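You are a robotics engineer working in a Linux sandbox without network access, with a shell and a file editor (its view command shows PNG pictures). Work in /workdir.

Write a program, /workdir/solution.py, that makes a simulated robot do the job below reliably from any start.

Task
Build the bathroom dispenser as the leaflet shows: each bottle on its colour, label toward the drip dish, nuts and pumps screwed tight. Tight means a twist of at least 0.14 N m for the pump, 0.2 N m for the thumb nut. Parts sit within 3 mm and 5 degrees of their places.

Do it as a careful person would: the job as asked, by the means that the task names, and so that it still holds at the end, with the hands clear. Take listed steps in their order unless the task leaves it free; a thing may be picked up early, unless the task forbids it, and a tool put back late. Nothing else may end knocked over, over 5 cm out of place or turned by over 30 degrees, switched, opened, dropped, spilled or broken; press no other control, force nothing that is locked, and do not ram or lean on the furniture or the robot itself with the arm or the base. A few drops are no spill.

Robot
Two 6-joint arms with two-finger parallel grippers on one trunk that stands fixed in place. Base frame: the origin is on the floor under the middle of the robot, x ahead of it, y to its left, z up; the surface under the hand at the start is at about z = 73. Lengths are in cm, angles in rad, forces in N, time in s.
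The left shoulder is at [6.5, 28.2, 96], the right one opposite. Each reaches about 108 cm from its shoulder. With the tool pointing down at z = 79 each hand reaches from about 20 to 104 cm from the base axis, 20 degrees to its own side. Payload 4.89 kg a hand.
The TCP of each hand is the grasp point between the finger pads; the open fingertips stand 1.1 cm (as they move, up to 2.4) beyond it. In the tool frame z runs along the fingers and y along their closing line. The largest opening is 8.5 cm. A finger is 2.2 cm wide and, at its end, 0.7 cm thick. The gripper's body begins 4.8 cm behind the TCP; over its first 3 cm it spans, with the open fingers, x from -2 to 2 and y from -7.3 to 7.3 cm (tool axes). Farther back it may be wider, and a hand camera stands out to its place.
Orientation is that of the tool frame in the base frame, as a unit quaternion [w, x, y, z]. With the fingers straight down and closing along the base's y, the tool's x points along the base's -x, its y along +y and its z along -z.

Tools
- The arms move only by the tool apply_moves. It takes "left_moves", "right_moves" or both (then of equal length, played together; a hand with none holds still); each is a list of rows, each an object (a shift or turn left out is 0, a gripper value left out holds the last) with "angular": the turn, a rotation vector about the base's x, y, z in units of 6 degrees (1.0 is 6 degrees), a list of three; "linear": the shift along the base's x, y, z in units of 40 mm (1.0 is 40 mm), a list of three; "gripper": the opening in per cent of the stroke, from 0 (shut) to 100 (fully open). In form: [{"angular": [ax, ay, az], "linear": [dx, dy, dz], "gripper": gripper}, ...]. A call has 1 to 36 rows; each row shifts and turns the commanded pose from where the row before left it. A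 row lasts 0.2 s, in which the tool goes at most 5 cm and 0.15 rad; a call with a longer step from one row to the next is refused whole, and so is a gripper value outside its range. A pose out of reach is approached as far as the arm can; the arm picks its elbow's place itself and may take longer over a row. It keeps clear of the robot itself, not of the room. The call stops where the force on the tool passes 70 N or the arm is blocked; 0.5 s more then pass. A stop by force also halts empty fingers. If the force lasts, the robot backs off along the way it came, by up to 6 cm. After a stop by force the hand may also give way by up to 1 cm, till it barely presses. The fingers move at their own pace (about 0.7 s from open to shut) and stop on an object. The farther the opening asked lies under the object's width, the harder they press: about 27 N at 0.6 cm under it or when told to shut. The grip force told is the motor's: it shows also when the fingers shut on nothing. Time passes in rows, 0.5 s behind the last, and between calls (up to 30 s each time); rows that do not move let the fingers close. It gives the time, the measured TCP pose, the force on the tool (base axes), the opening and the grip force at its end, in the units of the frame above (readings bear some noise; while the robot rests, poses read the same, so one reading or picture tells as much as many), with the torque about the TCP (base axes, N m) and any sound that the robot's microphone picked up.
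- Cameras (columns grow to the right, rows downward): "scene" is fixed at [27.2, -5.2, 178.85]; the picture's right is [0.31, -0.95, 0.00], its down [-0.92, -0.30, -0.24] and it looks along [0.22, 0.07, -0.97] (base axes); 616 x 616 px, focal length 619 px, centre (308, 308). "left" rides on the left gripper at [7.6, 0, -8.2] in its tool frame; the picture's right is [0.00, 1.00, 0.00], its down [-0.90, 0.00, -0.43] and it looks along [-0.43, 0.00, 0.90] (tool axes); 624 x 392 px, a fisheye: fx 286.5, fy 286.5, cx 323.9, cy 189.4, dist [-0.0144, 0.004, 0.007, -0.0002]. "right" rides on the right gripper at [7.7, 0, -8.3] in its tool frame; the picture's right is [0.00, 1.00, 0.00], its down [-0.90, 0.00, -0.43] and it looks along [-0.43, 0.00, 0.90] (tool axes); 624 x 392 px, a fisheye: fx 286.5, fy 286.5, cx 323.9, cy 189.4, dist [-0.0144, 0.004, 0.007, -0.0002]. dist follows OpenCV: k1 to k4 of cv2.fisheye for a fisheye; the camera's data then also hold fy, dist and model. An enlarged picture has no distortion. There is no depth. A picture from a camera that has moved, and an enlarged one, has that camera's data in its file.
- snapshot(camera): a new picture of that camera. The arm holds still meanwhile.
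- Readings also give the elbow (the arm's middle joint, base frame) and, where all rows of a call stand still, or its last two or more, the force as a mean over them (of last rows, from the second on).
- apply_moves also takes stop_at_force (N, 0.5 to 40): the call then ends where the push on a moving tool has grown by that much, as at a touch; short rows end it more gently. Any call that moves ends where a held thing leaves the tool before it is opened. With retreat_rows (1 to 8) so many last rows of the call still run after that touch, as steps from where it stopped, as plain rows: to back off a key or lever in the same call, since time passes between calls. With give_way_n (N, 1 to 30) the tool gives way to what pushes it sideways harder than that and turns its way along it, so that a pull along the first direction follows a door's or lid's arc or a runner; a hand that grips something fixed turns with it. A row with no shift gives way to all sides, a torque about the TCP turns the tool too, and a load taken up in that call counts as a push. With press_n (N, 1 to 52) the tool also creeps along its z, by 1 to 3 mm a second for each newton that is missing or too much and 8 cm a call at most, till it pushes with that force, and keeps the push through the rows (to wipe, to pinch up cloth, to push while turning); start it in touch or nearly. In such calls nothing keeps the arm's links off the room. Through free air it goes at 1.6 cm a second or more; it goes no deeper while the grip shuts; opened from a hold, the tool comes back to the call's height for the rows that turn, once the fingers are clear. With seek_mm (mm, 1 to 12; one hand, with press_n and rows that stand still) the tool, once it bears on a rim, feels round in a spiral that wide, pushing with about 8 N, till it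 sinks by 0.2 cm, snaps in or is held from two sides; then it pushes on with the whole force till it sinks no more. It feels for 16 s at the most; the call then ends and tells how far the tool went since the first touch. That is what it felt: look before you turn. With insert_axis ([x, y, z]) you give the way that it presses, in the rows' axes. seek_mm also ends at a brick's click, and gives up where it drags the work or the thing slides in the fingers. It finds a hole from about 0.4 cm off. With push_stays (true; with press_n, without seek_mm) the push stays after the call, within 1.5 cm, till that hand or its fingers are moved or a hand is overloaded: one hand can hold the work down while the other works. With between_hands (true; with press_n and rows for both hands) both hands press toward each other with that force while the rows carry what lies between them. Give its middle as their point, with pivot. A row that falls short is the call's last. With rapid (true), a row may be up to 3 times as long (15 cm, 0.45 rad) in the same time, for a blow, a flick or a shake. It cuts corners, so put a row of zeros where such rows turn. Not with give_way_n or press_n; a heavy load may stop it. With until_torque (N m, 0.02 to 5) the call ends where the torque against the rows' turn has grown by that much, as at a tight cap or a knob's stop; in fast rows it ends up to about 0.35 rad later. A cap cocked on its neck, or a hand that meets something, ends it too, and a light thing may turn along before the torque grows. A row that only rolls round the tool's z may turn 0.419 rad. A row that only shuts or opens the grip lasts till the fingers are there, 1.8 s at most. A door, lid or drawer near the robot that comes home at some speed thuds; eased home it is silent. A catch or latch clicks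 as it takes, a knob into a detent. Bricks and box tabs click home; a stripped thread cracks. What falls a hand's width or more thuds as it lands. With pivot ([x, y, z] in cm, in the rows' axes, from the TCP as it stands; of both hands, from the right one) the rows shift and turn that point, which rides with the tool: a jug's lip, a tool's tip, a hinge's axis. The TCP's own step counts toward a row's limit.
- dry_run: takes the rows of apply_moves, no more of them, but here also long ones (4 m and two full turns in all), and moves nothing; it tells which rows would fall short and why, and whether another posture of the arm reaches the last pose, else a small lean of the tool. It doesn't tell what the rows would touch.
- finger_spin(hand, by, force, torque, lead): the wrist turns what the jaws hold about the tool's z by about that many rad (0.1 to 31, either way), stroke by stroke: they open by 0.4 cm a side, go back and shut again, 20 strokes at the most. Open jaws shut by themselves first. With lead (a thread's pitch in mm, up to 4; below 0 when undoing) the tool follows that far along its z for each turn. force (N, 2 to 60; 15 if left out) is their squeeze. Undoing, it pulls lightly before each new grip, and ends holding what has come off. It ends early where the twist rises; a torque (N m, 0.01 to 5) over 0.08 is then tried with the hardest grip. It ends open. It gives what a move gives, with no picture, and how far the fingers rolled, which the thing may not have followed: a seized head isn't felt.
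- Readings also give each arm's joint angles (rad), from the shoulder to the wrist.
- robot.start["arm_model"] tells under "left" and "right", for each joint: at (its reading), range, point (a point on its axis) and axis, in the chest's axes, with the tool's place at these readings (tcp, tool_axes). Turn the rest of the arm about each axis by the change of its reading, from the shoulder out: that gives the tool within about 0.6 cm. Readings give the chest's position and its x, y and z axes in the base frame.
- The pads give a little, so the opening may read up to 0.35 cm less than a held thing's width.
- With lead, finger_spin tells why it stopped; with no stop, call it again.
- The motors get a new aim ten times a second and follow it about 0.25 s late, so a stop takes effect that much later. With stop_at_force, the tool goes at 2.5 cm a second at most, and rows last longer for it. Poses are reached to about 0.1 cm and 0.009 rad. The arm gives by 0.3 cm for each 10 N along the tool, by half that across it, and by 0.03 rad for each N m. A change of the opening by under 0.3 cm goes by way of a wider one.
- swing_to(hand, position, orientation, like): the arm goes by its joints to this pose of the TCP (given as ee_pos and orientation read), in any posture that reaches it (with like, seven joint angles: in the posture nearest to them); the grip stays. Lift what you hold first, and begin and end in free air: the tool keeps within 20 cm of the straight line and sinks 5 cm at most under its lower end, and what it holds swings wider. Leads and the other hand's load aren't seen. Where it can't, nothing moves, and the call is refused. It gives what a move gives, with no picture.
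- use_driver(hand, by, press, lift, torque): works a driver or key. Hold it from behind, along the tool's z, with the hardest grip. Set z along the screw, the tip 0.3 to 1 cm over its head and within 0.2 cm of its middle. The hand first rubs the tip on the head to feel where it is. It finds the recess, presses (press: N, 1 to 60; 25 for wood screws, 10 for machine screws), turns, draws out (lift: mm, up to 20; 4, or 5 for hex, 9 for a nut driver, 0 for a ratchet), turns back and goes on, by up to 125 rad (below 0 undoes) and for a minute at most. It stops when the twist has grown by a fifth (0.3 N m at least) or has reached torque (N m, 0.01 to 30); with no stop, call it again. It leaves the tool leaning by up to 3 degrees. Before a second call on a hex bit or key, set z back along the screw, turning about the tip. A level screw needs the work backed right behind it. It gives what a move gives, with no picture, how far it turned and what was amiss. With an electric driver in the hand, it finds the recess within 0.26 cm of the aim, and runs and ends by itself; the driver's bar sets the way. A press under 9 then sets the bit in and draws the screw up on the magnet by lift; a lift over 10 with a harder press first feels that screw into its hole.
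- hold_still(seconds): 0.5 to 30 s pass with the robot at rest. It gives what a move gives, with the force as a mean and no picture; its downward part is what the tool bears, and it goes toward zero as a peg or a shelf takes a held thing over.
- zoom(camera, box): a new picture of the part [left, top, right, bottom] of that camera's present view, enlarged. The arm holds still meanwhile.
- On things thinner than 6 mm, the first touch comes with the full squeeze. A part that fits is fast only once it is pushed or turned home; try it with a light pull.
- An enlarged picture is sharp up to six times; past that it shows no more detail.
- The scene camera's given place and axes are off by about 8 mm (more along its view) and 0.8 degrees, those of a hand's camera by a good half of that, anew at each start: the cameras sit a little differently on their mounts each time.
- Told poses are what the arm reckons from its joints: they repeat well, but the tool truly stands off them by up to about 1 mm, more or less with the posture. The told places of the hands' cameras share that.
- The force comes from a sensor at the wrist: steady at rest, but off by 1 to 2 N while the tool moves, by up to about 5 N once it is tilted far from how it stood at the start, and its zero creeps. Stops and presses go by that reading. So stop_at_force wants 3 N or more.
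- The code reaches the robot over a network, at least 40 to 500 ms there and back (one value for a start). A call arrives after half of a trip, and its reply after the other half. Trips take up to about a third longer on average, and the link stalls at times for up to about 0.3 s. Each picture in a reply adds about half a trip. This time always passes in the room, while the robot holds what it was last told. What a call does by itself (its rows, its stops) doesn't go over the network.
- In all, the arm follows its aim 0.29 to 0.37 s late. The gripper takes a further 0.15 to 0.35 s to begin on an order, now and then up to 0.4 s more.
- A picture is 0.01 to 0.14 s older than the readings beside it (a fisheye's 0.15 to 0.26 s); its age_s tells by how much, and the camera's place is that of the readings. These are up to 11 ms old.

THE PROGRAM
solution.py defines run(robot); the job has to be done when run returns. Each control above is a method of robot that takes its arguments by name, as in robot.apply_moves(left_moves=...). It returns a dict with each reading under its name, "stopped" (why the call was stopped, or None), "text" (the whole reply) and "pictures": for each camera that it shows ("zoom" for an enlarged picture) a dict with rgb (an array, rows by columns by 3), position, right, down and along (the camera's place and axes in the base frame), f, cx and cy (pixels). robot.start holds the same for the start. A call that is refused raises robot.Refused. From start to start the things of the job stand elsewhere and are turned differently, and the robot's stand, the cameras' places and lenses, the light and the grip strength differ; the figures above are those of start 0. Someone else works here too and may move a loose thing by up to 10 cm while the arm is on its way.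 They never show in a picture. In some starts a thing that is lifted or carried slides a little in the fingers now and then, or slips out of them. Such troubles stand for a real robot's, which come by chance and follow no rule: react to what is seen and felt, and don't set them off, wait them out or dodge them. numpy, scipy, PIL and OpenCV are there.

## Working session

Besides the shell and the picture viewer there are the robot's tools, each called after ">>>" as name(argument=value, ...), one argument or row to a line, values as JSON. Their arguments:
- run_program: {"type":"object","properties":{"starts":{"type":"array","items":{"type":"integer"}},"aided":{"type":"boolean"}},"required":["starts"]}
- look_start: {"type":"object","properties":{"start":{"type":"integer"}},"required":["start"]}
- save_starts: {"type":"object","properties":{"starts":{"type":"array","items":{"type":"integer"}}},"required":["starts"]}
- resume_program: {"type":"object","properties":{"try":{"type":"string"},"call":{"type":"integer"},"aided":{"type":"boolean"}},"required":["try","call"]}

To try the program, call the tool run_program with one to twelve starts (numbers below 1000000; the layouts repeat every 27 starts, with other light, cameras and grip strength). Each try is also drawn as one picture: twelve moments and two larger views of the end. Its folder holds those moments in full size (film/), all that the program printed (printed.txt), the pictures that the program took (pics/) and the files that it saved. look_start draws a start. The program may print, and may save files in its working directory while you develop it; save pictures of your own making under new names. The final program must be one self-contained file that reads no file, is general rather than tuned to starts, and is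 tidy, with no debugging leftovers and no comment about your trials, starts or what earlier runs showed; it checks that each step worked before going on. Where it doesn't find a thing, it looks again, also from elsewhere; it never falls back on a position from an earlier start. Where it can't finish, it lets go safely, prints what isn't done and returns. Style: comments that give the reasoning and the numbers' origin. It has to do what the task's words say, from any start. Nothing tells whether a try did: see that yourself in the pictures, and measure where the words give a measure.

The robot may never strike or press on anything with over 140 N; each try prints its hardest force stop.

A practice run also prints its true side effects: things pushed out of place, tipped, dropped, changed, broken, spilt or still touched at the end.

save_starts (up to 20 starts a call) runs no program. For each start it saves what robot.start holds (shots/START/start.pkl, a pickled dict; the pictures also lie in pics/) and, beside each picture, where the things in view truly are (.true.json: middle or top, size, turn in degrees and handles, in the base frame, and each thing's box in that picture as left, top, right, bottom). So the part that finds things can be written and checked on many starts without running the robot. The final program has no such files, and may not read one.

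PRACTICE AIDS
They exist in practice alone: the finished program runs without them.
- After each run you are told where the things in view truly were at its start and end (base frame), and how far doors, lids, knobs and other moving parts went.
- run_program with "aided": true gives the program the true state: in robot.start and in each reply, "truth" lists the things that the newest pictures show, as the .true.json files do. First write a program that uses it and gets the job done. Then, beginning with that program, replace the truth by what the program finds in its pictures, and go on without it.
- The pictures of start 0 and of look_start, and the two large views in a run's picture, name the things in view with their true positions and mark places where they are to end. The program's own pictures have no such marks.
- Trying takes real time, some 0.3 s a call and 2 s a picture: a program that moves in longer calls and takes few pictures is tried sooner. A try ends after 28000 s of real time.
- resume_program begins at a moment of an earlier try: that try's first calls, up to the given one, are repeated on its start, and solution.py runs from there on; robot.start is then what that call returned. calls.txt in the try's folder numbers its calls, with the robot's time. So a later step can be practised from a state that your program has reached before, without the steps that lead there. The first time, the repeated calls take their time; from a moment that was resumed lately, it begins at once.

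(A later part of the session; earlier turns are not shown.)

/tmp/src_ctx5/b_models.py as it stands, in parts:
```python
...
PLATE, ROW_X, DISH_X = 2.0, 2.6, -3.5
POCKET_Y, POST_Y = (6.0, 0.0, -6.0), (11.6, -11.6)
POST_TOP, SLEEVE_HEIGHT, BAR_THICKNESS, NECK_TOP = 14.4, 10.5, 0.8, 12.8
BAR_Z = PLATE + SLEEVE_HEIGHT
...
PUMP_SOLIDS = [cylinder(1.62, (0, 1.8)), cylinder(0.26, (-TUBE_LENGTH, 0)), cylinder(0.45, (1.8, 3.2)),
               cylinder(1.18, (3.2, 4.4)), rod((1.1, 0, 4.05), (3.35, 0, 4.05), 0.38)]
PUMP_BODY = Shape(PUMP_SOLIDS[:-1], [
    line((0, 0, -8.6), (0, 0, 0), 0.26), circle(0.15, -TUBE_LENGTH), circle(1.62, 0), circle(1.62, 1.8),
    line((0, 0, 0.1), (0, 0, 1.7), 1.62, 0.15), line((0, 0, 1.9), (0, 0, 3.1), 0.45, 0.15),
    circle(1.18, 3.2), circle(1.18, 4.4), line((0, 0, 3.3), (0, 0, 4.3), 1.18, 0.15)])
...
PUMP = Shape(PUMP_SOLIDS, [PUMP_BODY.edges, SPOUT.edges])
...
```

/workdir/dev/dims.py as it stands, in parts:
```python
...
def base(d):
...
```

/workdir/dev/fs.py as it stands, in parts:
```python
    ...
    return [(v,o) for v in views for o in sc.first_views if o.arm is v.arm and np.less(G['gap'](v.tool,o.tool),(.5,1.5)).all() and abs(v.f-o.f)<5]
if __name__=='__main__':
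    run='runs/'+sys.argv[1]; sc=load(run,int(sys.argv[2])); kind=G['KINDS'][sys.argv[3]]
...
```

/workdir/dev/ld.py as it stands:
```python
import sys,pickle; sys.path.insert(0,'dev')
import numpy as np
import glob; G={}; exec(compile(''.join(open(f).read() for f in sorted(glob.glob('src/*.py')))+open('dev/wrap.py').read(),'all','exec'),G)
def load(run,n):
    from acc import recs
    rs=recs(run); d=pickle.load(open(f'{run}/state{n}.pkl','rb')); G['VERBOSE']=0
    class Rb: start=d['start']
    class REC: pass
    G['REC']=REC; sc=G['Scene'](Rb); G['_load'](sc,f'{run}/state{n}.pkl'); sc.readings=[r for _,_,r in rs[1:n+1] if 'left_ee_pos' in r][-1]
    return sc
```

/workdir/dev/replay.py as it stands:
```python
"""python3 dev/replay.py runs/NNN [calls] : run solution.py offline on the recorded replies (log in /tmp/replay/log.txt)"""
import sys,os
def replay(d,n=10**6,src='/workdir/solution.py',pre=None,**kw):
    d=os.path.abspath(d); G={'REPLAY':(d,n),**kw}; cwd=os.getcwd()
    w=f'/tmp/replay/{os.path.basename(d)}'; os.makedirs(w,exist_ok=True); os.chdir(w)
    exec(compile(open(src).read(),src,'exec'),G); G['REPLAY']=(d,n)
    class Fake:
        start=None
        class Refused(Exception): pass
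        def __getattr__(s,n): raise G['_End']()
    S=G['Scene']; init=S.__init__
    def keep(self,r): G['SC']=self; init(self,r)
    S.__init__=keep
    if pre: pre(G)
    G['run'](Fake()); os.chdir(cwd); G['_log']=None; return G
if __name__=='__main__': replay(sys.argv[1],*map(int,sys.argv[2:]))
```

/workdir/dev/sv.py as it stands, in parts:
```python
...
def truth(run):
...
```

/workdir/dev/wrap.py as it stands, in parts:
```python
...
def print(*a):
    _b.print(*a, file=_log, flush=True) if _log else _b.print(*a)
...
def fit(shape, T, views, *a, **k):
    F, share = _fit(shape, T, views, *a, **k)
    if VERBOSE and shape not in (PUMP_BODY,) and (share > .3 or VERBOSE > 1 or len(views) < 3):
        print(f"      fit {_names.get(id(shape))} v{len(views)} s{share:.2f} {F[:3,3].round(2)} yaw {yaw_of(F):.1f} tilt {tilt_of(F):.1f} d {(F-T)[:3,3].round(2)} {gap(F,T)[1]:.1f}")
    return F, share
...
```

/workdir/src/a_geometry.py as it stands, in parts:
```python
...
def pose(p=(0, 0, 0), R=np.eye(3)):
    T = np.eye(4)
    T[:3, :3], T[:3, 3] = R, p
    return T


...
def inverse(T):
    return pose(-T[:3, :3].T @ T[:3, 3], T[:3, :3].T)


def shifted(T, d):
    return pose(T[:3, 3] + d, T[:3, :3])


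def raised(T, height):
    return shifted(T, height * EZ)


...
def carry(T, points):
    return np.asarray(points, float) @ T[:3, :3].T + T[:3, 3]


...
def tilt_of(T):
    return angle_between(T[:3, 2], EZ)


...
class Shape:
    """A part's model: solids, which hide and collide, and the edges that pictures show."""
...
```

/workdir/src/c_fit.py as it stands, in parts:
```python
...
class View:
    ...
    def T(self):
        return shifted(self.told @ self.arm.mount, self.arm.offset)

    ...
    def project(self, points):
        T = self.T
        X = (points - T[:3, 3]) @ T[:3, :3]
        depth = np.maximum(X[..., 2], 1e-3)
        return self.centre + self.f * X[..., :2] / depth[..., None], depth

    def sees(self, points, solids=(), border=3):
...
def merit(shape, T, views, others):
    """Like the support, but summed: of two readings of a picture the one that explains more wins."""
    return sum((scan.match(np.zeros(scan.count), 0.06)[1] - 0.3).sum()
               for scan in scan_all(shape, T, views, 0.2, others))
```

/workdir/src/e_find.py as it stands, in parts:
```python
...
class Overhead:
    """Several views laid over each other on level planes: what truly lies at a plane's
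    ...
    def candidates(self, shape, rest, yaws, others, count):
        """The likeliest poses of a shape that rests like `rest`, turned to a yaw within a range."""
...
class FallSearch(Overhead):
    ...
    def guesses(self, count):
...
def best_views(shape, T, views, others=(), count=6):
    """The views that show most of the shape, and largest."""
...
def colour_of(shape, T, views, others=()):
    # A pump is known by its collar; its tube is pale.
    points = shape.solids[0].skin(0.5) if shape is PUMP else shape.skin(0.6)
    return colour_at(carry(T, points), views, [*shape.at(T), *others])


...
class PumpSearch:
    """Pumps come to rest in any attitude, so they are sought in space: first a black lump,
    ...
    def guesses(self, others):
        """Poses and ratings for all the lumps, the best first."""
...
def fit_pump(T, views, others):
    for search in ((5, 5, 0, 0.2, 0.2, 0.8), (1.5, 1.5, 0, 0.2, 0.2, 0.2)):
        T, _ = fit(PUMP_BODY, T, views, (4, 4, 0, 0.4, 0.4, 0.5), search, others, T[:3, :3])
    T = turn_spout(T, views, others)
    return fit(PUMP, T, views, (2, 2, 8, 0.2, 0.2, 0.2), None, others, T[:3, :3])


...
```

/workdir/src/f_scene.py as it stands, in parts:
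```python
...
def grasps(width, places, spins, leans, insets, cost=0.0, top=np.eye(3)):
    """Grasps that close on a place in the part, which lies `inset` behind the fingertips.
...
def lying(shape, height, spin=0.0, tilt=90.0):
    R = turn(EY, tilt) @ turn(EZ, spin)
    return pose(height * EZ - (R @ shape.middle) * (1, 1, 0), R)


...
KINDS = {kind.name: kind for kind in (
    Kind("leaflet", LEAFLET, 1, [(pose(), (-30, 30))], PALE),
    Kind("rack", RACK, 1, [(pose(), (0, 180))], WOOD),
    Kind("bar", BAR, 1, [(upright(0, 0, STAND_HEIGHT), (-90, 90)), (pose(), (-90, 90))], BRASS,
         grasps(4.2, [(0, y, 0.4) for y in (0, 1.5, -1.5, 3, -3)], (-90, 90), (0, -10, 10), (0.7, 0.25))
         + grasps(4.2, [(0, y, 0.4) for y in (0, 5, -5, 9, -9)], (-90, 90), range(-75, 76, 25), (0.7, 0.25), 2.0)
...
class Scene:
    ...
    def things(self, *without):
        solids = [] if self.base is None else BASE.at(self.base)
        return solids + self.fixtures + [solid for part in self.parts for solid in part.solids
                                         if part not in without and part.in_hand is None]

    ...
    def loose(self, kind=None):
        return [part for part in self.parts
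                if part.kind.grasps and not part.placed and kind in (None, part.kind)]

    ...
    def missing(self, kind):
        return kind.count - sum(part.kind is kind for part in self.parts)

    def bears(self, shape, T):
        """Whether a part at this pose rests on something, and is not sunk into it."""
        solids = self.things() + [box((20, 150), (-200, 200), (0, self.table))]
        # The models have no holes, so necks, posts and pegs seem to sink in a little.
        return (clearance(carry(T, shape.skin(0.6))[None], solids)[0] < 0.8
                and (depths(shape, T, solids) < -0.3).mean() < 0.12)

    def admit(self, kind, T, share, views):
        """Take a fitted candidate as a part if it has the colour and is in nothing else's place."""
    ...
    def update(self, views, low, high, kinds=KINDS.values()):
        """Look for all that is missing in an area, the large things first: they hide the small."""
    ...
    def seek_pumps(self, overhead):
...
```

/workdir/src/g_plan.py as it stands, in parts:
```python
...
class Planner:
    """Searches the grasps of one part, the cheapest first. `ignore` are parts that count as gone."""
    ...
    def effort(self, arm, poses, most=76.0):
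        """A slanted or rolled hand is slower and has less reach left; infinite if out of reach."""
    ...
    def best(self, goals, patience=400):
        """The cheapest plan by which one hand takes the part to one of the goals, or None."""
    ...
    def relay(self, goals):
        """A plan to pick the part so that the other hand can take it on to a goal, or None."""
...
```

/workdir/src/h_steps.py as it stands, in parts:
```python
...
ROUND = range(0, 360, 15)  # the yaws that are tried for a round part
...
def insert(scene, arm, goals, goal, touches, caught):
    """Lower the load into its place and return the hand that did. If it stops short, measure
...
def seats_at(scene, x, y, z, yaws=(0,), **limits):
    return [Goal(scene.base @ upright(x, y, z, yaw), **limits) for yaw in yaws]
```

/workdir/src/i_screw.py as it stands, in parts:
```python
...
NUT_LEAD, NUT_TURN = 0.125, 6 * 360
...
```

View /workdir/dev/v.png

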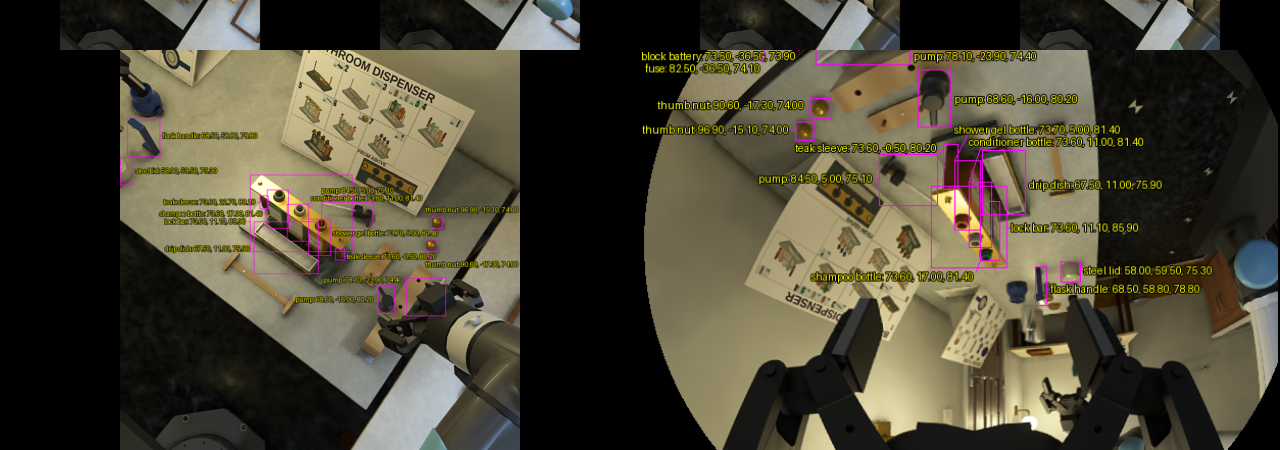

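```bash
cd /workdir; cat > /tmp/t1.py <<'E'
import sys,time; sys.path.insert(0,'dev')
from ld import *
sc=load('runs/026_start8',440)
globals().update({k:v for k,v in G.items() if not k.startswith('_') and k not in('print',)})
np.set_printoptions(precision=2,suppress=True,linewidth=200)
for y in POST_Y:
  seats = seats_at(sc, ROW_X, y, BAR_Z + BAR_THICKNESS + NUT_LEAD * NUT_TURN / 360, ROUND, slant=8)
  for p in sc.loose(KINDS['nut']):
    pl=Planner(sc,p); t=time.time(); b=pl.best(seats); print(y,p.T[:3,3],'best',b and (b.cost,b.arm.name),len(pl.picks),len(pl.places),time.time()-t, 'rise',pl.rise)
    print(' picks ok',[(a.name,round(tilt_of(p.T@pl.grasps[i].T)),round(v[0],1)) for (a,i),v in pl.picks.items() if v][:12],' places',[v for v in pl.places.values()][:10])
    for arm in sc.arms:
        e=pl.effort(arm,p.T@pl.tools); print('  ',arm.name,np.isfinite(e).sum(), sorted({round(180-tilt_of(T)) for T in (p.T@pl.tools)[np.isfinite(e)]}), 'goal', np.isfinite(pl.effort(arm,seats[0].T@pl.tools,8)).sum())
    t=time.time(); r=pl.relay(seats); print(' relay',r and r.cost,time.time()-t)
E
python3 /tmp/t1.py
```

```text
11.6 [ 90.72 -17.24  73.01] best None 0 0 0.03131580352783203 rise 2.0
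 picks ok []  places []
   left 94 [32, 45, 60, 75] goal 88
   right 642 [0, 10, 20, 32, 45, 60, 75] goal 0
 relay None 0.8842673301696777
11.6 [ 97.02 -15.04  72.97] best None 0 0 0.02409195899963379 rise 2.0
 picks ok []  places []
   left 5 [60] goal 88
   right 340 [10, 20, 32, 45, 60, 75] goal 0
 relay None 3.034964084625244
-11.6 [ 90.72 -17.24  73.01] best (np.float64(0.033127361016257705), 'right') 5 1 0.12652063369750977 rise 2.0
 picks ok [('right', 180, np.float64(1.3)), ('right', 180, np.float64(1.3)), ('right', 180, np.float64(1.3)), ('right', 180, np.float64(0.8)), ('right', 180, 0.0)]  places [0]
   left 94 [32, 45, 60, 75] goal 88
   right 642 [0, 10, 20, 32, 45, 60, 75] goal 88
 relay 0.032101565721360664 0.19039034843444824
-11.6 [ 97.02 -15.04  72.97] best None 0 0 0.022626161575317383 rise 2.0
 picks ok []  places []
   left 5 [60] goal 88
   right 340 [10, 20, 32, 45, 60, 75] goal 88
 relay 0.44559909879807924 2.5065438747406006
```

```bash
cd /workdir; cat > dev/spot.py <<'E'
"""python3 dev/spot.py run stateN x y z [radius] : crops round a place from the first views -> dev/v.png"""
import sys; sys.path.insert(0,'dev')
from ld import *
import cv2
def crops(views,p,r=9,n=10,size=260):
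    out=[]
    for i,v in enumerate(views):
        if v.sees(p[None],[])[0]:
            uv,d=v.project(p[None]); h=r*v.f/d[0]; u,w=uv[0]
            M=np.array([[size/2/h,0,size/2-u*size/2/h],[0,size/2/h,size/2-w*size/2/h]])
            im=cv2.warpAffine(np.clip(np.exp(v.tone)-25,0,255).astype(np.uint8),M,(size,size))[...,::-1].copy()
            cv2.putText(im,f'{i} {d[0]:.0f}',(4,14),0,0.5,(0,255,255),1); out.append((d[0],im))
    out=[im for _,im in sorted(out,key=lambda t:t[0])[:n]]
    while len(out)%5: out.append(out[0]*0)
    return np.vstack([np.hstack(out[i:i+5]) for i in range(0,len(out),5)])
if __name__=='__main__':
    sc=load('runs/'+sys.argv[1],int(sys.argv[2])); p=np.array(list(map(float,sys.argv[3:6])))
    cv2.imwrite('dev/v.png',crops(sc.first_views,p,*map(float,sys.argv[6:7])))
E
python3 dev/spot.py 026_start8 43 78.1 -23.9 74.4 11; grep -n "fit PUMP" runs/026_start8/log.txt | awk '$0 ~ /\[ *(7[3-9]|8[0-4])\.[0-9]* +-2[0-9]/' | cut -c1-120 | head -30
```

```text
140:      fit PUMP v4 s0.33 [ 75.34 -24.45  78.35] yaw 83.6 tilt 68.2 d [-0.    0.   -0.08] 1.1
141:      fit PUMP v4 s0.37 [ 74.47 -26.57  73.81] yaw 147.6 tilt 106.6 d [-0.01 -0.01 -0.01] 1.2
142:      fit PUMP v4 s0.37 [ 74.47 -26.59  73.78] yaw 149.6 tilt 105.0 d [-0.    0.01  0.04] 0.9
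143:      fit PUMP v2 s0.33 [ 77.68 -26.49  86.06] yaw -15.0 tilt 55.5 d [ 0.01  0.   -0.03] 0.3
180:      fit PUMP v4 s0.33 [ 76.03 -24.4   77.57] yaw 69.4 tilt 55.6 d [-0.01 -0.   -0.05] 1.9
181:      fit PUMP v4 s0.37 [ 75.3  -26.39  74.13] yaw 106.8 tilt 112.8 d [ 0.01 -0.01 -0.03] 0.8
182:      fit PUMP v3 s0.35 [ 80.46 -26.8   73.45] yaw 36.8 tilt 98.0 d [0.03 0.   0.  ] 0.7
217:      fit PUMP v4 s0.34 [ 75.9  -24.41  75.42] yaw -94.9 tilt 90.9 d [ 0.03 -0.   -0.03] 3.1
218:      fit PUMP v4 s0.41 [ 75.34 -24.73  75.72] yaw -54.1 tilt 78.0 d [-0.06 -0.    0.1 ] 1.3
219:      fit PUMP v4 s0.32 [ 76.64 -26.65  72.73] yaw -69.7 tilt 99.4 d [0.01 0.01 0.05] 1.2
220:      fit PUMP v4 s0.33 [ 75.18 -26.01  76.64] yaw 38.6 tilt 71.3 d [-0.    0.03 -0.06] 0.3
249:      fit PUMP v4 s0.37 [ 75.44 -24.88  77.52] yaw 47.5 tilt 63.0 d [ 0.02 -0.01 -0.1 ] 1.4
250:      fit PUMP v4 s0.37 [ 74.56 -26.5   72.97] yaw 158.8 tilt 102.0 d [-0.02  0.03  0.08] 1.3
251:      fit PUMP v3 s0.30 [ 77.22 -26.53  84.85] yaw -156.9 tilt 48.8 d [-0.01 -0.    0.04] 1.5
252:      fit PUMP v4 s0.32 [ 73.59 -26.59  74.16] yaw 133.6 tilt 114.9 d [ 0.   -0.01 -0.02] 1.4
254:      fit PUMP v3 s0.34 [ 80.41 -26.8   73.44] yaw 39.1 tilt 98.3 d [-0.01 -0.   -0.02] 1.9
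291:      fit PUMP v4 s0.41 [ 75.95 -24.77  75.7 ] yaw -83.0 tilt 76.5 d [ 0. -0. -0.] 3.2
292:      fit PUMP v4 s0.33 [ 76.06 -26.21  76.17] yaw -23.6 tilt 83.0 d [ 0.   -0.03  0.01] 2.9
327:      fit PUMP v4 s0.32 [ 75.14 -26.41  74.75] yaw 139.9 tilt 120.6 d [-0.01  0.02  0.01] 0.3
328:      fit PUMP v2 s0.29 [ 78.06 -26.52  86.45] yaw -139.5 tilt 67.9 d [ 0.03  0.01 -0.04] 1.0
329:      fit PUMP v3 s0.33 [ 80.5  -26.77  73.5 ] yaw 34.5 tilt 96.9 d [ 0.01 -0.    0.  ] 1.3
382:      fit PUMP v4 s0.41 [ 75.25 -24.73  75.5 ] yaw -91.3 tilt 91.3 d [-0.    0.01 -0.03] 3.4
383:      fit PUMP v4 s0.34 [ 75.12 -26.09  75.98] yaw 0.6 tilt 77.4 d [ 0.02  0.   -0.01] 1.1
384:      fit PUMP v4 s0.33 [ 76.41 -26.65  73.39] yaw -87.0 tilt 93.3 d [ 0.02 -0.01  0.01] 0.7
414:      fit PUMP v4 s0.40 [ 76.5  -24.32  77.12] yaw 52.5 tilt 65.0 d [ 0.   -0.01  0.11] 0.3
415:      fit PUMP v4 s0.36 [ 75.91 -26.34  73.26] yaw 143.2 tilt 99.5 d [0.   0.01 0.03] 2.4
418:      fit PUMP v3 s0.37 [ 80.34 -26.83  73.31] yaw 42.8 tilt 98.8 d [-0.01 -0.   -0.01] 2.7
447:      fit PUMP v3 s0.45 [ 76.12 -24.19  73.83] yaw -89.4 tilt 93.2 d [-0.   -0.01  0.02] 0.5
448:      fit PUMP v3 s0.33 [ 76.53 -26.76  73.27] yaw -61.7 tilt 103.9 d [ 0.04 -0.    0.01] 3.1
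450:      fit PUMP v3 s0.32 [ 80.52 -26.79  73.05] yaw -91.7 tilt 90.7 d [ 0.02 -0.    0.01] 0.6
```

View /workdir/dev/v.png

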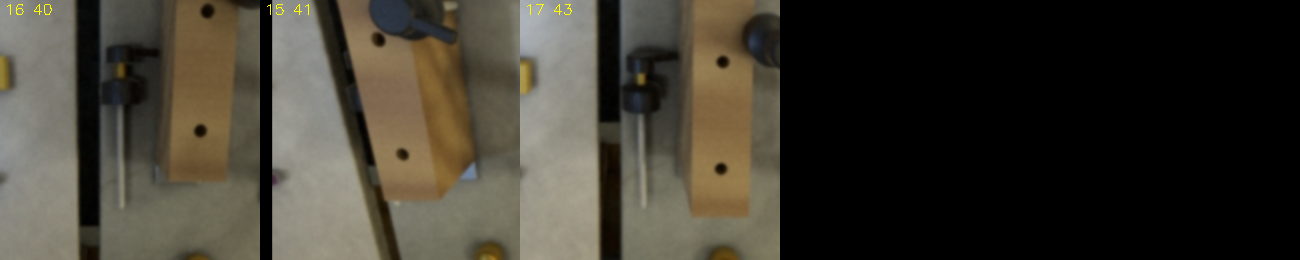

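```bash
cd /workdir; cat dev/sv.py; cat > /tmp/t2.py <<'E'
import sys; sys.path.insert(0,'dev')
from spot import *
import glob,pickle,os,re
rows=[]
for run in sorted(glob.glob('runs/02[456]_start*')):
    if not os.path.exists(run+'/state43.pkl'): continue
    l=[x for x in open(run+'/log.txt') if x.startswith('STATE survey')]
    if not l or '{}' in l[0]: continue
    print(run,l[0].strip())
E
python3 /tmp/t2.py; ls shots/8 shots/8/pics; python3 -c "
import json;print(json.load(open('/workdir/shots/8/pics/000_scene.true.json')))" | cut -c1-700
```

```text
"""python3 dev/sv.py run... : replay the survey, compare with truth"""
import sys,pickle,json,glob,time; sys.path.insert(0,'dev')
import numpy as np
from replay import replay
np.set_printoptions(precision=2,suppress=True,linewidth=200)
def truth(run):
    n=int(run.split('start')[1])%27
    out={}
    for f in glob.glob(f'shots/{n}/pics/*.true.json')+glob.glob(f'shots/{n}/*.true.json'):
        d=json.load(open(f)); d=d if isinstance(d,list) else d.get('things',d)
        for t in d: out[(t['name'],tuple(np.round(t['centre'],0)))]=t
    try:
        import acc
        for r in acc.recs('runs/'+run.split('/')[-1],44)[1:]:
            for t in r[2].get('truth',[]): out.setdefault((t['name'],tuple(np.round(t['centre'],0))),t)
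    except Exception as e: print(e)
    return list(out.values())
def pre(G):
    S=G['Scene']; admit=S.admit
    def a(self,kind,T,share,views):
        if 1:
            others=self.things(); c=G['colour_of'](kind.shape,T,views,others)
            n=len(self.parts); admit(self,kind,T,share,views)
            LOG.append((kind,T,share,len(views),c,len(self.parts)>n))
        else: admit(self,kind,T,share,views)
    S.admit=a
LOG=[]
NAMES=dict(bottle='bottle',sleeve='sleeve',dish='dish',bar='bar',nut='nut',pump='pump')
if __name__=='__main__':
  import io,contextlib
  for run in sys.argv[1:]:
    run=run.split('/')[-1]; LOG.clear()
    n=min(int(f.split('state')[-1][:-4]) for f in glob.glob(f'runs/{run}/state*.pkl'))
    with contextlib.redirect_stdout(io.StringIO()): G=replay('runs/'+run,n,pre=pre)
    sc=G['SC']; tr=truth(run); out=[]
    for kind,T,share,nv,c,ok in LOG:
        if kind.name not in NAMES: continue
        m=G['carry'](T,kind.shape.middle); e=min([np.linalg.norm(m-t['centre']) for t in tr if kind.name in t['name']]+[99])
        true=e<(2 if kind.name=='pump' else 0.8)
        if true and ok: out.append(f"{kind.name[:2]}{share*100:.0f}")
        elif true or ok or (share>.3 and kind.looks_like(c)): out.append(f"[{'MISSED' if true else 'FALSE' if ok else 'f'} {kind.name} t{G['tilt_of'](T):.0f} s{share:.2f} v{nv}{' '+str(c) if true or ok else ''}]")
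    print(run,*out,{k.name:sc.missing(k) for k in G['KINDS'].values() if sc.missing(k)},[(k.name,p.round(0).tolist()) for k,p in sc.hints if sc.missing(k)],flush=True)
runs/024_start10 STATE survey 43 {'bottle': 1, 'pump': 1}
runs/024_start12 STATE survey 43 {'pump': 2}
runs/024_start14 STATE survey 43 {'bottle': 2, 'pump': 1}
runs/024_start20 STATE survey 43 {'pump': 1}
runs/024_start26 STATE survey 43 {'pump': 1}
runs/024_start3 STATE survey 43 {'bottle': 1}
runs/024_start6 STATE survey 43 {'bottle': 2, 'sleeve': 1, 'pump': 1, 'nut': 1}
runs/025_start0 STATE survey 43 {'pump': 1}
runs/025_start2 STATE survey 43 {'pump': 1}
runs/025_start7 STATE survey 43 {'pump': 1}
runs/026_start1 STATE survey 43 {'pump': 1}
runs/026_start16 STATE survey 43 {'pump': 1}
runs/026_start20 STATE survey 43 {'pump': 1}
runs/026_start25 STATE survey 43 {'pump': 1}
runs/026_start8 STATE survey 43 {'pump': 1}
shots/8:
pics
start.pkl

shots/8/pics:
000_left.json
000_left.png
000_left.true.json
000_right.json
000_right.png
000_right.true.json
000_scene.json
000_scene.png
000_scene.true.json
{'time_s': 0.0, 'things': [{'name': 'shampoo bottle', 'centre': [83.6, 25.2, 79.4], 'size': [4.6, 4.6, 12.8], 'yaw': -19.0, 'tilt': 0, 'foot_top_z': [73.0, 85.8], 'box': [228, 147, 267, 209]}, {'name': 'conditioner bottle', 'centre': [69.0, 38.6, 79.4], 'size': [4.6, 4.6, 12.8], 'yaw': 71.0, 'tilt': 0, 'foot_top_z': [73.0, 85.8], 'box': [103, 166, 153, 228]}, {'name': 'shower gel bottle', 'centre': [62.0, 30.1, 79.4], 'size': [4.6, 4.6, 12.8], 'yaw': -19.0, 'tilt': 0, 'foot_top_z': [73.0, 85.8], 'box': [113, 226, 164, 286]}, {'name': 'teak sleeve', 'centre': [75.0, -9.5, 79.0], 'size': [1.8, 1.7, 10.5], 'yaw': 90.0, 'tilt': 0, 'foot_top_z': [73.8, 84.3], 'box': [381, 319, 402, 351]}, {'name'
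```

```bash
cd /workdir; cat > dev/miss.py <<'E'
import sys; sys.path.insert(0,'dev')
from spot import *
from sv import truth
import time
globals().update({k:v for k,v in G.items() if not k.startswith('_') and k not in('print','load')})
np.set_printoptions(precision=2,suppress=True,linewidth=200)
RUNS='024_start10 024_start12 024_start14 024_start20 024_start26 024_start6 025_start0 025_start2 025_start7 026_start1 026_start16 026_start20 026_start25 026_start8'.split()
def missed(run):
    sc=load('runs/'+run,43); have=[p.middle for p in sc.parts if p.kind.name=='pump']; out=[]
    for t in truth(run):
        c=np.array(t['centre'])
        if t['name']=='pump' and all(np.linalg.norm(c-m)>2.5 for m in have+[np.array(o['centre']) for o in out]): out.append(t)
    return sc,out
if __name__=='__main__':
    rows=[]
    for run in RUNS[6:]:
        sc,out=missed(run)
        for t in out[:1]:
            print(run,t['centre'],t['tilt'],sum(v.sees(np.array([t['centre']]),sc.things())[0] for v in sc.first_views))
            vs=[v for v in sc.first_views if v.sees(np.array([t['centre']]),sc.things())[0]]
            rows.append(crops(vs,np.array(t['centre']),9,5,150))
    cv2.imwrite('dev/v.png',np.hstack([np.vstack(rows[:4]),np.vstack(rows[4:8])]))
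E
python3 dev/miss.py
```

```text
025_start0 [67.9, -5.8, 75.1] 100 14
025_start2 [54.6, -23.9, 74.7] 90 13
025_start7 [77.6, -3.8, 74.4] 90 13
026_start1 [70.2, -44.1, 79.2] 150 2
026_start16 [49.0, -14.2, 74.4] 90 8
026_start20 [79.6, -26.2, 75.1] 100 3
026_start25 [43.4, -22.2, 75.1] 100 12
026_start8 [78.1, -23.9, 74.4] 90 2
```

View /workdir/dev/v.png

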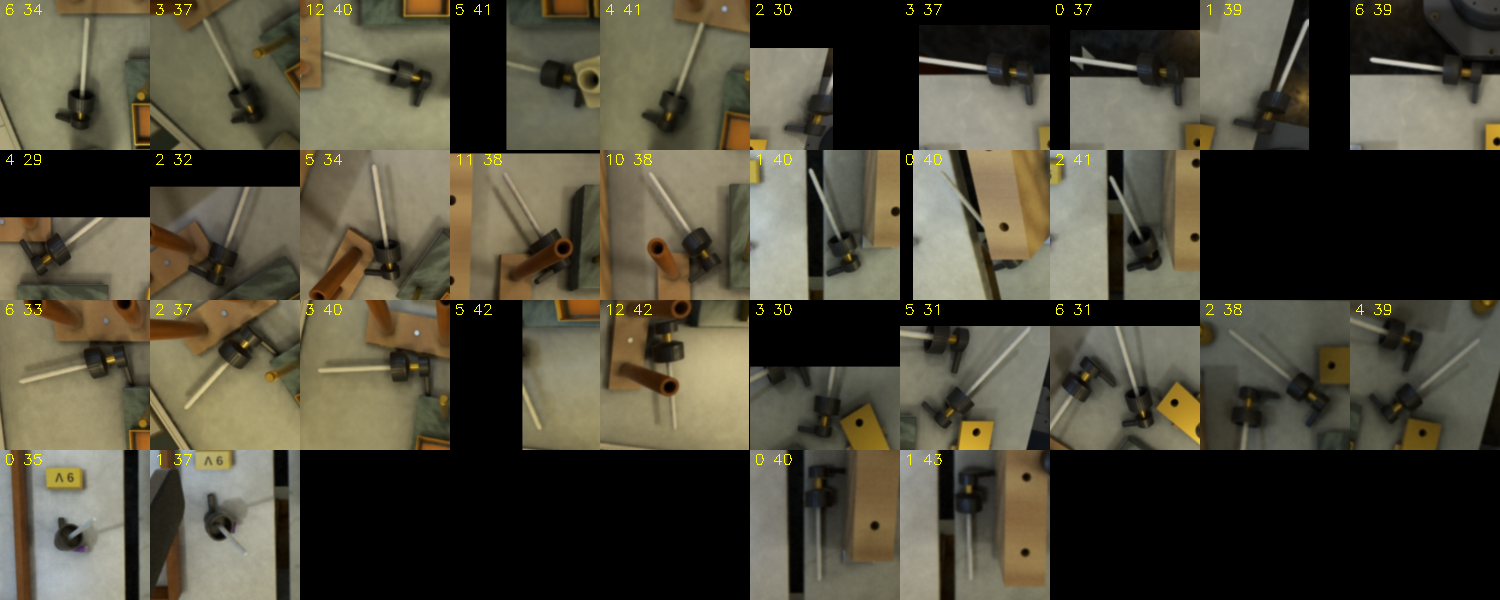

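```bash
cd /workdir; cat > /tmp/t3.py <<'E'
import sys; sys.path.insert(0,'dev')
from miss import *
for run in sys.argv[1:] or RUNS[6:]:
    sc,out=missed(run)
    low, high = sc.base[:3, 3] + sc.LOW, sc.base[:3, 3] + sc.HIGH
    oh=Overhead(sc.first_views,low,high); others=sc.things(); c=np.array(out[0]['centre'])
    print(run,c)
    t=time.time(); ps=PumpSearch(oh,sc.table); d=[np.linalg.norm(s-c) for s in ps.seeds]; gs=ps.guesses(others)
    print('  seeds',[(i,round(x,1)) for i,x in enumerate(d) if x<5], 'guesses',[(i,round(np.linalg.norm(carry(T,PUMP.middle)-c),1),round(r,3)) for i,(T,r) in enumerate(gs) if np.linalg.norm(carry(T,PUMP.middle)-c)<5],round(time.time()-t,1))
    for i,(T,r) in enumerate(gs):
        if np.linalg.norm(carry(T,PUMP.middle)-c)<3:
            vs=best_views(PUMP,T,oh.views,others); F,s=fit_pump(T,vs,others); print('    ->',round(s,2),len(vs),(carry(F,PUMP.middle)-c),round(tilt_of(F)),sc.bears(PUMP,F),colour_of(PUMP,F,vs,others))
    for shape,rest in ((PUMP_BODY,lying(PUMP_BODY,1.95,0,96)),):
        t=time.time(); Ts=oh.candidates(shape,raised(rest,sc.table),(0,360),others,6)
        print('  templ',rest[:3,3],[(i,round(np.linalg.norm(carry(T,PUMP.middle)-c),1)) for i,T in enumerate(Ts) if np.linalg.norm(carry(T,PUMP.middle)-c)<4],round(time.time()-t,1))
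        for T in Ts:
            vs=best_views(PUMP,T,oh.views,others); F,s=fit_pump(T,vs,others)
            if s>.33: print('    ->',round(s,2),len(vs),(carry(F,PUMP.middle)-c),round(tilt_of(F)),sc.bears(PUMP,F),colour_of(PUMP,F,vs,others))
E
python3 /tmp/t3.py 2>&1 | sed 's/np.float64//g'; sed -n '/^class Shape/,/^def joined/p' src/a_geometry.py
```

```text
025_start0 [67.9 -5.8 75.1]
  seeds [(1, (3.8))] guesses [(0, (0.6), (0.739))] 2.4
    -> 0.45 6 [-0.55  0.06  0.  ] 99 True [ 0.    0.03 -1.01]
  templ [ 2.22 -0.    1.95] [] 0.8
025_start2 [ 54.6 -23.9  74.7]
  seeds [(3, (3.7))] guesses [(0, (0.4), (0.697))] 2.4
    -> 0.73 6 [ 0.02  0.08  0.11] 90 True [-0.01  0.04 -1.06]
  templ [ 2.22 -0.    1.95] [] 0.8
025_start7 [77.6 -3.8 74.4]
  seeds [(6, (3.8))] guesses [(0, (0.6), (0.566))] 2.7
    -> 0.47 6 [ 0.22 -0.34  0.1 ] 91 True [ 0.02  0.02 -1.01]
  templ [ 2.22 -0.    1.95] [] 0.9
    -> 0.38 6 [-12.09   6.55   0.25] 94 False [-0.1   0.02 -0.49]
026_start1 [ 70.2 -44.1  79.2]
  seeds [(3, (4.9))] guesses [(1, (2.8), (0.232))] 2.7
    -> 0.41 2 [ 0.52 -0.68 -2.71] 150 False [-0.    0.1  -0.83]
  templ [ 2.22 -0.    1.95] [] 0.9
    -> 0.33 6 [-11.43  37.02  -4.61] 94 False [-0.09 -0.   -0.44]
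026_start16 [ 49.  -14.2  74.4]
  seeds [(18, (3.4))] guesses [(0, (5.0), (0.692)), (1, (0.5), (0.601)), (2, (0.5), (0.594))] 2.9
    -> 0.61 6 [-0.03 -0.02 -0.16] 89 True [-0.02  0.1  -1.12]
    -> 0.48 6 [ 0.5  -0.13  0.05] 92 True [-0.02  0.1  -1.05]
  templ [ 2.22 -0.    1.95] [] 0.8
    -> 0.34 6 [ 19.82  11.94   0.08] 93 False [-0.1   0.   -0.49]
026_start20 [ 79.6 -26.2  75.1]
  seeds [] guesses [] 2.9
  templ [ 2.22 -0.    1.95] [] 1.0
    -> 0.38 6 [10.87 35.67 -0.34] 89 True [ 0.02 -0.05 -0.2 ]
026_start25 [ 43.4 -22.2  75.1]
  seeds [(3, (3.7)), (7, (4.1))] guesses [(0, (0.2), (0.587))] 3.0
    -> 0.68 6 [ 0.06 -0.09  0.04] 101 True [-0.02  0.1  -0.89]
  templ [ 2.22 -0.    1.95] [] 1.0
    -> 0.34 6 [10.58  9.88 -0.68] 91 False [-0.09  0.02 -0.46]
026_start8 [ 78.1 -23.9  74.4]
  seeds [(8, (3.9))] guesses [(0, (2.4), (0.463)), (1, (1.8), (0.412)), (3, (2.6), (0.371))] 2.6
    -> 0.33 4 [-0.32  0.13  3.13] 67 False [-0.03  0.11 -0.83]
    -> 0.3 4 [ 0.03 -0.64  0.89] 100 True [-0.04  0.13 -0.95]
    -> 0.33 4 [-2.06 -2.25  1.67] 114 False [-0.02  0.12 -1.03]
  templ [ 2.22 -0.    1.95] [] 0.8
    -> 0.35 6 [-9.2  26.72  0.61] 98 False [-0.1   0.01 -0.51]
    -> 0.77 6 [-6.89 38.96 -1.34] 94 False [ nan  nan  nan]
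class Shape:
    """A part's model: solids, which hide and collide, and the edges that pictures show."""

    def __init__(self, solids, edges):
        self.solids, self.edges = solids, np.vstack(edges)
        self.skin = functools.cache(lambda step: np.vstack([s.skin(step) for s in solids]))
        low, high = self.skin(1.0).min(0), self.skin(1.0).max(0)
        self.middle, self.radius = (low + high) / 2, np.linalg.norm(high - low) / 2
        self.levers = np.sqrt(self.radius ** 2 - ((high - low) / 2) ** 2)  # its reach round each axis

    def at(self, T):
        return [s.at(T) for s in self.solids]

    def turned(self, R):
        """The pose that turns the shape about its middle."""
        return pose(self.middle - R @ self.middle, R)

    def edges_at(self, T):
        return np.c_[carry(T, self.edges[:, :3]), self.edges[:, 3:6] @ T[:3, :3].T, self.edges[:, 6]]


def joined(*pieces):
```

```bash
cd /workdir; cat > dev/pumps.py <<'E'
"""python3 dev/pumps.py [runs]: seek the pumps anew in the survey views of recorded runs"""
import sys,glob,os; sys.path.insert(0,'dev')
from miss import *
def one(run,verbose=False):
    sc=load('runs/'+run,43); sc.parts=[p for p in sc.parts if p.kind.name not in('pump','nut')]; sc.bare=None; sc.fixtures=[]; sc.hints=[]
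    tr=[]
    for t in truth(run):
        if t['name']=='pump' and all(np.linalg.norm(np.array(t['centre'])-o['centre'])>2 for o in tr): tr.append(t)
    low, high = sc.base[:3, 3] + sc.LOW, sc.base[:3, 3] + sc.HIGH
    oh=Overhead(sc.first_views,low,high); shares=[]; admit=sc.admit
    def a(kind,T,share,views):
        n=len(sc.parts); admit(kind,T,share,views)
        if len(sc.parts)>n: shares.append(share)
    sc.admit=a
    t0=time.time(); sc.seek_pumps(oh); out=[]
    for p,s in zip([p for p in sc.parts if p.kind.name=='pump'],shares):
        e=min(np.linalg.norm(p.middle-t['centre']) for t in tr); out.append(f'{s:.2f}/{e:.1f}'+('!!' if e>0.45 else ''))
    print(run[2:].replace('_start','/'),*out,'MISS '*sc.missing(KINDS['pump']),[min(round(float(np.linalg.norm(p-t['centre'])),0) for t in tr) for k,p in sc.hints] if sc.missing(KINDS['pump']) else '',f'{time.time()-t0:.0f}s',flush=True)
if __name__=='__main__':
    for run in sys.argv[1:] or [r[5:] for r in sorted(glob.glob('runs/02[456]_start*')) if os.path.exists(r+'/state43.pkl')]: one(run)
E
python3 dev/pumps.py 2>&1 | paste - - 
```

```text
4/10 0.62/0.4 0.61/0.2 MISS  [2.0, 2.0] 9s	4/12 0.68/0.2 MISS MISS  [2.0, 8.0, 3.0, 2.0, 2.0] 10s
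4/14 0.57/0.2 0.53/0.3 MISS  [2.0, 2.0] 12s	4/18 0.68/0.1 0.50/0.5!! 0.74/0.1   6s
4/20 0.72/0.1 0.55/0.4 MISS  [] 10s	4/24 0.60/0.1 0.55/0.3 MISS  [2.0, 2.0] 9s
4/26 0.69/0.1 0.65/0.0 MISS  [60.0] 11s	4/3 0.56/0.2 0.63/0.2 0.66/0.4   6s
4/6 0.55/0.3 0.55/0.4 MISS  [3.0, 16.0] 9s	4/9 0.67/0.2 0.71/0.2 0.70/0.2   6s
5/0 0.65/0.2 0.67/0.2 MISS  [3.0] 9s	5/11 0.65/0.1 0.66/0.1 MISS  [] 8s
5/13 0.69/0.1 0.70/0.2 0.70/0.2   7s	5/17 0.65/0.2 0.69/0.2 0.52/0.5!!   6s
5/2 0.68/0.2 0.73/0.1 MISS  [] 10s	5/21 0.71/0.1 0.67/0.1 0.58/0.5!!   6s
5/4 0.67/0.1 0.64/0.2 0.73/0.9!!   6s	5/7 0.67/0.1 0.70/0.1 MISS  [2.0, 3.0, 3.0] 14s
6/1 0.69/0.1 0.66/0.1 MISS  [12.0, 33.0] 9s	6/15 0.69/0.1 0.64/0.2 0.69/0.4   7s
6/16 0.68/0.1 0.69/0.1 MISS  [8.0, 2.0, 2.0, 1.0] 12s	6/19 0.68/0.1 0.69/0.1 0.71/0.2   6s
6/20 0.73/0.1 0.78/0.1 MISS  [2.0, 40.0] 10s	6/22 0.70/0.2 0.77/0.1 0.75/0.1   6s
6/23 0.57/0.2 0.63/0.2 MISS  [4.0] 8s	6/25 0.67/0.1 0.74/0.1 MISS  [3.0] 11s
6/5 0.72/0.2 0.61/0.7!! 0.75/0.2   7s	6/8 0.58/0.1 0.54/0.3 MISS  [4.0] 11s
```

```bash
cd /workdir; cat > dev/pumpset.py <<'E'
"""collect (guess, views) pairs near true pumps, with a many-start reference fit -> /tmp/pumpset/*.pkl"""
import sys,glob,os,pickle; sys.path.insert(0,'dev')
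from miss import *
os.makedirs('/tmp/pumpset',exist_ok=True)
def scene_of(run):
    sc=load('runs/'+run,43); sc.parts=[p for p in sc.parts if p.kind.name not in('pump','nut')]; sc.bare=None; sc.fixtures=[]; sc.hints=[]
    return sc
if __name__=='__main__':
  runs=[r[5:] for r in sorted(glob.glob('runs/02[456]_start*')) if os.path.exists(r+'/state43.pkl')][int(sys.argv[1])::2]
  for run in runs:
    sc=scene_of(run); tr=[]
    for t in truth(run):
        if t['name']=='pump' and all(np.linalg.norm(np.array(t['centre'])-o['centre'])>2 for o in tr): tr.append(t)
    oh=Overhead(sc.first_views,sc.base[:3, 3] + sc.LOW, sc.base[:3, 3] + sc.HIGH); others=sc.things()
    gs=PumpSearch(oh,sc.table).guesses(others); out=[]; rng=np.random.default_rng(0)
    for t in tr:
        if t['tilt']<20: continue
        near=[(T,r,i) for i,(T,r) in enumerate(gs) if np.linalg.norm(carry(T,PUMP.middle)-t['centre'])<3.5]
        if not near: print(run,t['centre'],'no guess'); continue
        T,r,i=near[0]; vs=best_views(PUMP,T,oh.views,others); best=None
        for k in range(14):
            S=shifted(T,(t['centre']-carry(T,PUMP.middle))*(k%2))@pose(rng.normal(0,.3,3)*(k>1),Rotation.from_rotvec(rng.normal(0,.04,3)*(k>1)).as_matrix())
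            F,s=fit_pump(S,vs,others); m=merit(PUMP,F,vs,others)
            if k==0: s0=s
            if best is None or m>best[0]: best=(m,F,s)
        D=inverse(best[1])@T
        print(run[2:],f'#{i} r{r:.2f} v{len(vs)} first {s0:.2f} best {best[2]:.2f} err {np.linalg.norm(carry(best[1],PUMP.middle)-t["centre"]):.1f} guess off',D[:3,3],f'{tilt_of(D):.0f}',flush=True)
        out.append((T,best[1],best[2]))
    pickle.dump(out,open(f'/tmp/pumpset/{run}.pkl','wb'))
E
export OMP_NUM_THREADS=1; (python3 dev/pumpset.py 0 > /tmp/a.txt 2>&1 &  python3 dev/pumpset.py 1 > /tmp/b.txt 2>&1; wait); cat /tmp/a.txt /tmp/b.txt | sed 's/_start/\//; s/guess off//' | awk '{ if ($0 ~ /no guess/ || $8-$6>0.04 || $10>0.4) print; else n++ } END {print n" fine"}'
```

```text
4/10 #3 r0.45 v4 first 0.44 best 0.50 err 0.3  [ 0.19 -0.68  0.18] 4
4/14 #3 r0.52 v2 first 0.48 best 0.56 err 0.6  [-0.7  -0.82 -0.29] 7
4/14 #1 r0.63 v6 first 0.46 best 0.57 err 0.3  [ 0.42 -0.33 -0.07] 5
024/20 [79.6, -26.2, 75.1] no guess
5/0 #0 r0.74 v6 first 0.45 best 0.64 err 0.1  [-0.52 -0.04  0.04] 5
5/2 #4 r0.38 v2 first 0.48 best 0.55 err 1.5  [ 0.83  0.73  0.15] 19
5/4 #2 r0.52 v5 first 0.48 best 0.72 err 0.2  [ 0.4   2.    0.17] 6
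6/1 #4 r0.23 v2 first 0.45 best 0.50 err 0.5  [-0.1   0.58  1.42] 3
6/16 #1 r0.60 v6 first 0.44 best 0.70 err 0.2  [ 0.55 -0.08 -0.05] 4
026/20 [79.6, -26.2, 75.1] no guess
6/23 #1 r0.69 v5 first 0.32 best 0.40 err 1.3  [-0.41 -0.41  0.06] 6
6/5 #2 r0.52 v4 first 0.61 best 0.61 err 0.7  [ 0.26 -0.15  0.57] 2
4/12 #3 r0.49 v6 first 0.44 best 0.69 err 0.1  [-0.48 -0.08 -0.05] 5
4/12 #1 r0.64 v6 first 0.46 best 0.69 err 0.0  [ 0.56 -0.15 -0.06] 6
4/18 #1 r0.68 v6 first 0.51 best 0.71 err 0.1  [ 0.43 -0.14  0.12] 4
4/24 #1 r0.50 v3 first 0.36 best 0.57 err 0.9  [ 0.57  0.28 -0.25] 7
025/11 [57.1, -29.6, 74.5] no guess
5/17 #2 r0.38 v4 first 0.52 best 0.68 err 0.1  [ 0.49  0.22 -0.08] 8
5/21 #2 r0.59 v6 first 0.58 best 0.70 err 0.1  [ 0.52 -0.25 -0.11] 6
5/7 #2 r0.59 v6 first 0.39 best 0.68 err 0.2  [-0.7  -0.88  0.09] 9
5/7 #0 r0.70 v6 first 0.47 best 0.67 err 0.1  [ 0.33 -0.54 -0.13] 8
6/25 #2 r0.59 v6 first 0.43 best 0.68 err 0.1  [-0.46 -0.09 -0.09] 5
6/8 #1 r0.47 v4 first 0.33 best 0.46 err 1.6  [ 2.37  0.1   0.82] 10
50 fine
```

```bash
cd /workdir; cat > /tmp/t4.py <<'E'
import sys; sys.path.insert(0,'dev')
from pumpset import *
HEAD=Shape(PUMP_SOLIDS[:-1],[PUMP_BODY.edges[PUMP_BODY.edges[:,2]>-0.05]])
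def stages(T,views,others,which):
    for shape,search in which:
        T,s=fit(shape,T,views,(4,4,0,0.4,0.4,0.5),search,others,T[:3,:3])
    return T,s
V=dict(old=[(PUMP_BODY,(5,5,0,0.2,0.2,0.8)),(PUMP_BODY,(1.5,1.5,0,.2,.2,.2))],
  head=[(HEAD,(0,0,0,0.9,0.9,0.9)),(PUMP_BODY,(11,11,0,0,0,0)),(PUMP_BODY,(1.5,1.5,0,.2,.2,.2))],
  head2=[(HEAD,(0,0,0,0.9,0.9,0.9)),(PUMP_BODY,(11,11,0,0.1,0.1,0.1)),(PUMP_BODY,(1.5,1.5,0,.2,.2,.2))],
  )
res={k:[] for k in list(V)+['both']}
for f in sorted(glob.glob('/tmp/pumpset/*.pkl'))[int(sys.argv[1])::2]:
    run=os.path.basename(f)[:-4]; sc=scene_of(run); others=sc.things()
    for T,R,sr in pickle.load(open(f,'rb')):
        vs=best_views(PUMP,T,sc.first_views,others); ref=fit(PUMP_BODY,R,vs,(1,1,0,.1,.1,.1),None,others)[1]; o={}
        for k,w in V.items():
            F,s=stages(T,vs,others,w); o[k]=s; res[k].append(s>ref-0.04)
        res['both'].append(max(o['old'],o['head2'])>ref-0.04)
        if min(o['head2'],o['head'])<ref-0.04: print(run,len(vs),round(ref,2),{k:round(float(v),2) for k,v in o.items()})
print({k:(sum(v),len(v)) for k,v in res.items()})
E
export OMP_NUM_THREADS=1; (python3 /tmp/t4.py 0 > /tmp/a.txt 2>&1 &  python3 /tmp/t4.py 1 > /tmp/b.txt 2>&1; wait); cat /tmp/a.txt /tmp/b.txt | sed 's/np.int64//g'
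```

```text
024_start6 3 0.48 {'old': 0.43, 'head': 0.43, 'head2': 0.48}
025_start2 2 0.57 {'old': 0.48, 'head': 0.48, 'head2': 0.71}
025_start4 5 0.7 {'old': 0.44, 'head': 0.47, 'head2': 0.47}
{'old': ((26), 35), 'head': ((32), 35), 'head2': ((34), 35), 'both': ((34), 35)}
024_start24 3 0.6 {'old': 0.37, 'head': 0.54, 'head2': 0.6}
026_start8 4 0.47 {'old': 0.34, 'head': 0.33, 'head2': 0.34}
{'old': ((25), 35), 'head': ((33), 35), 'head2': ((34), 35), 'both': ((34), 35)}
```

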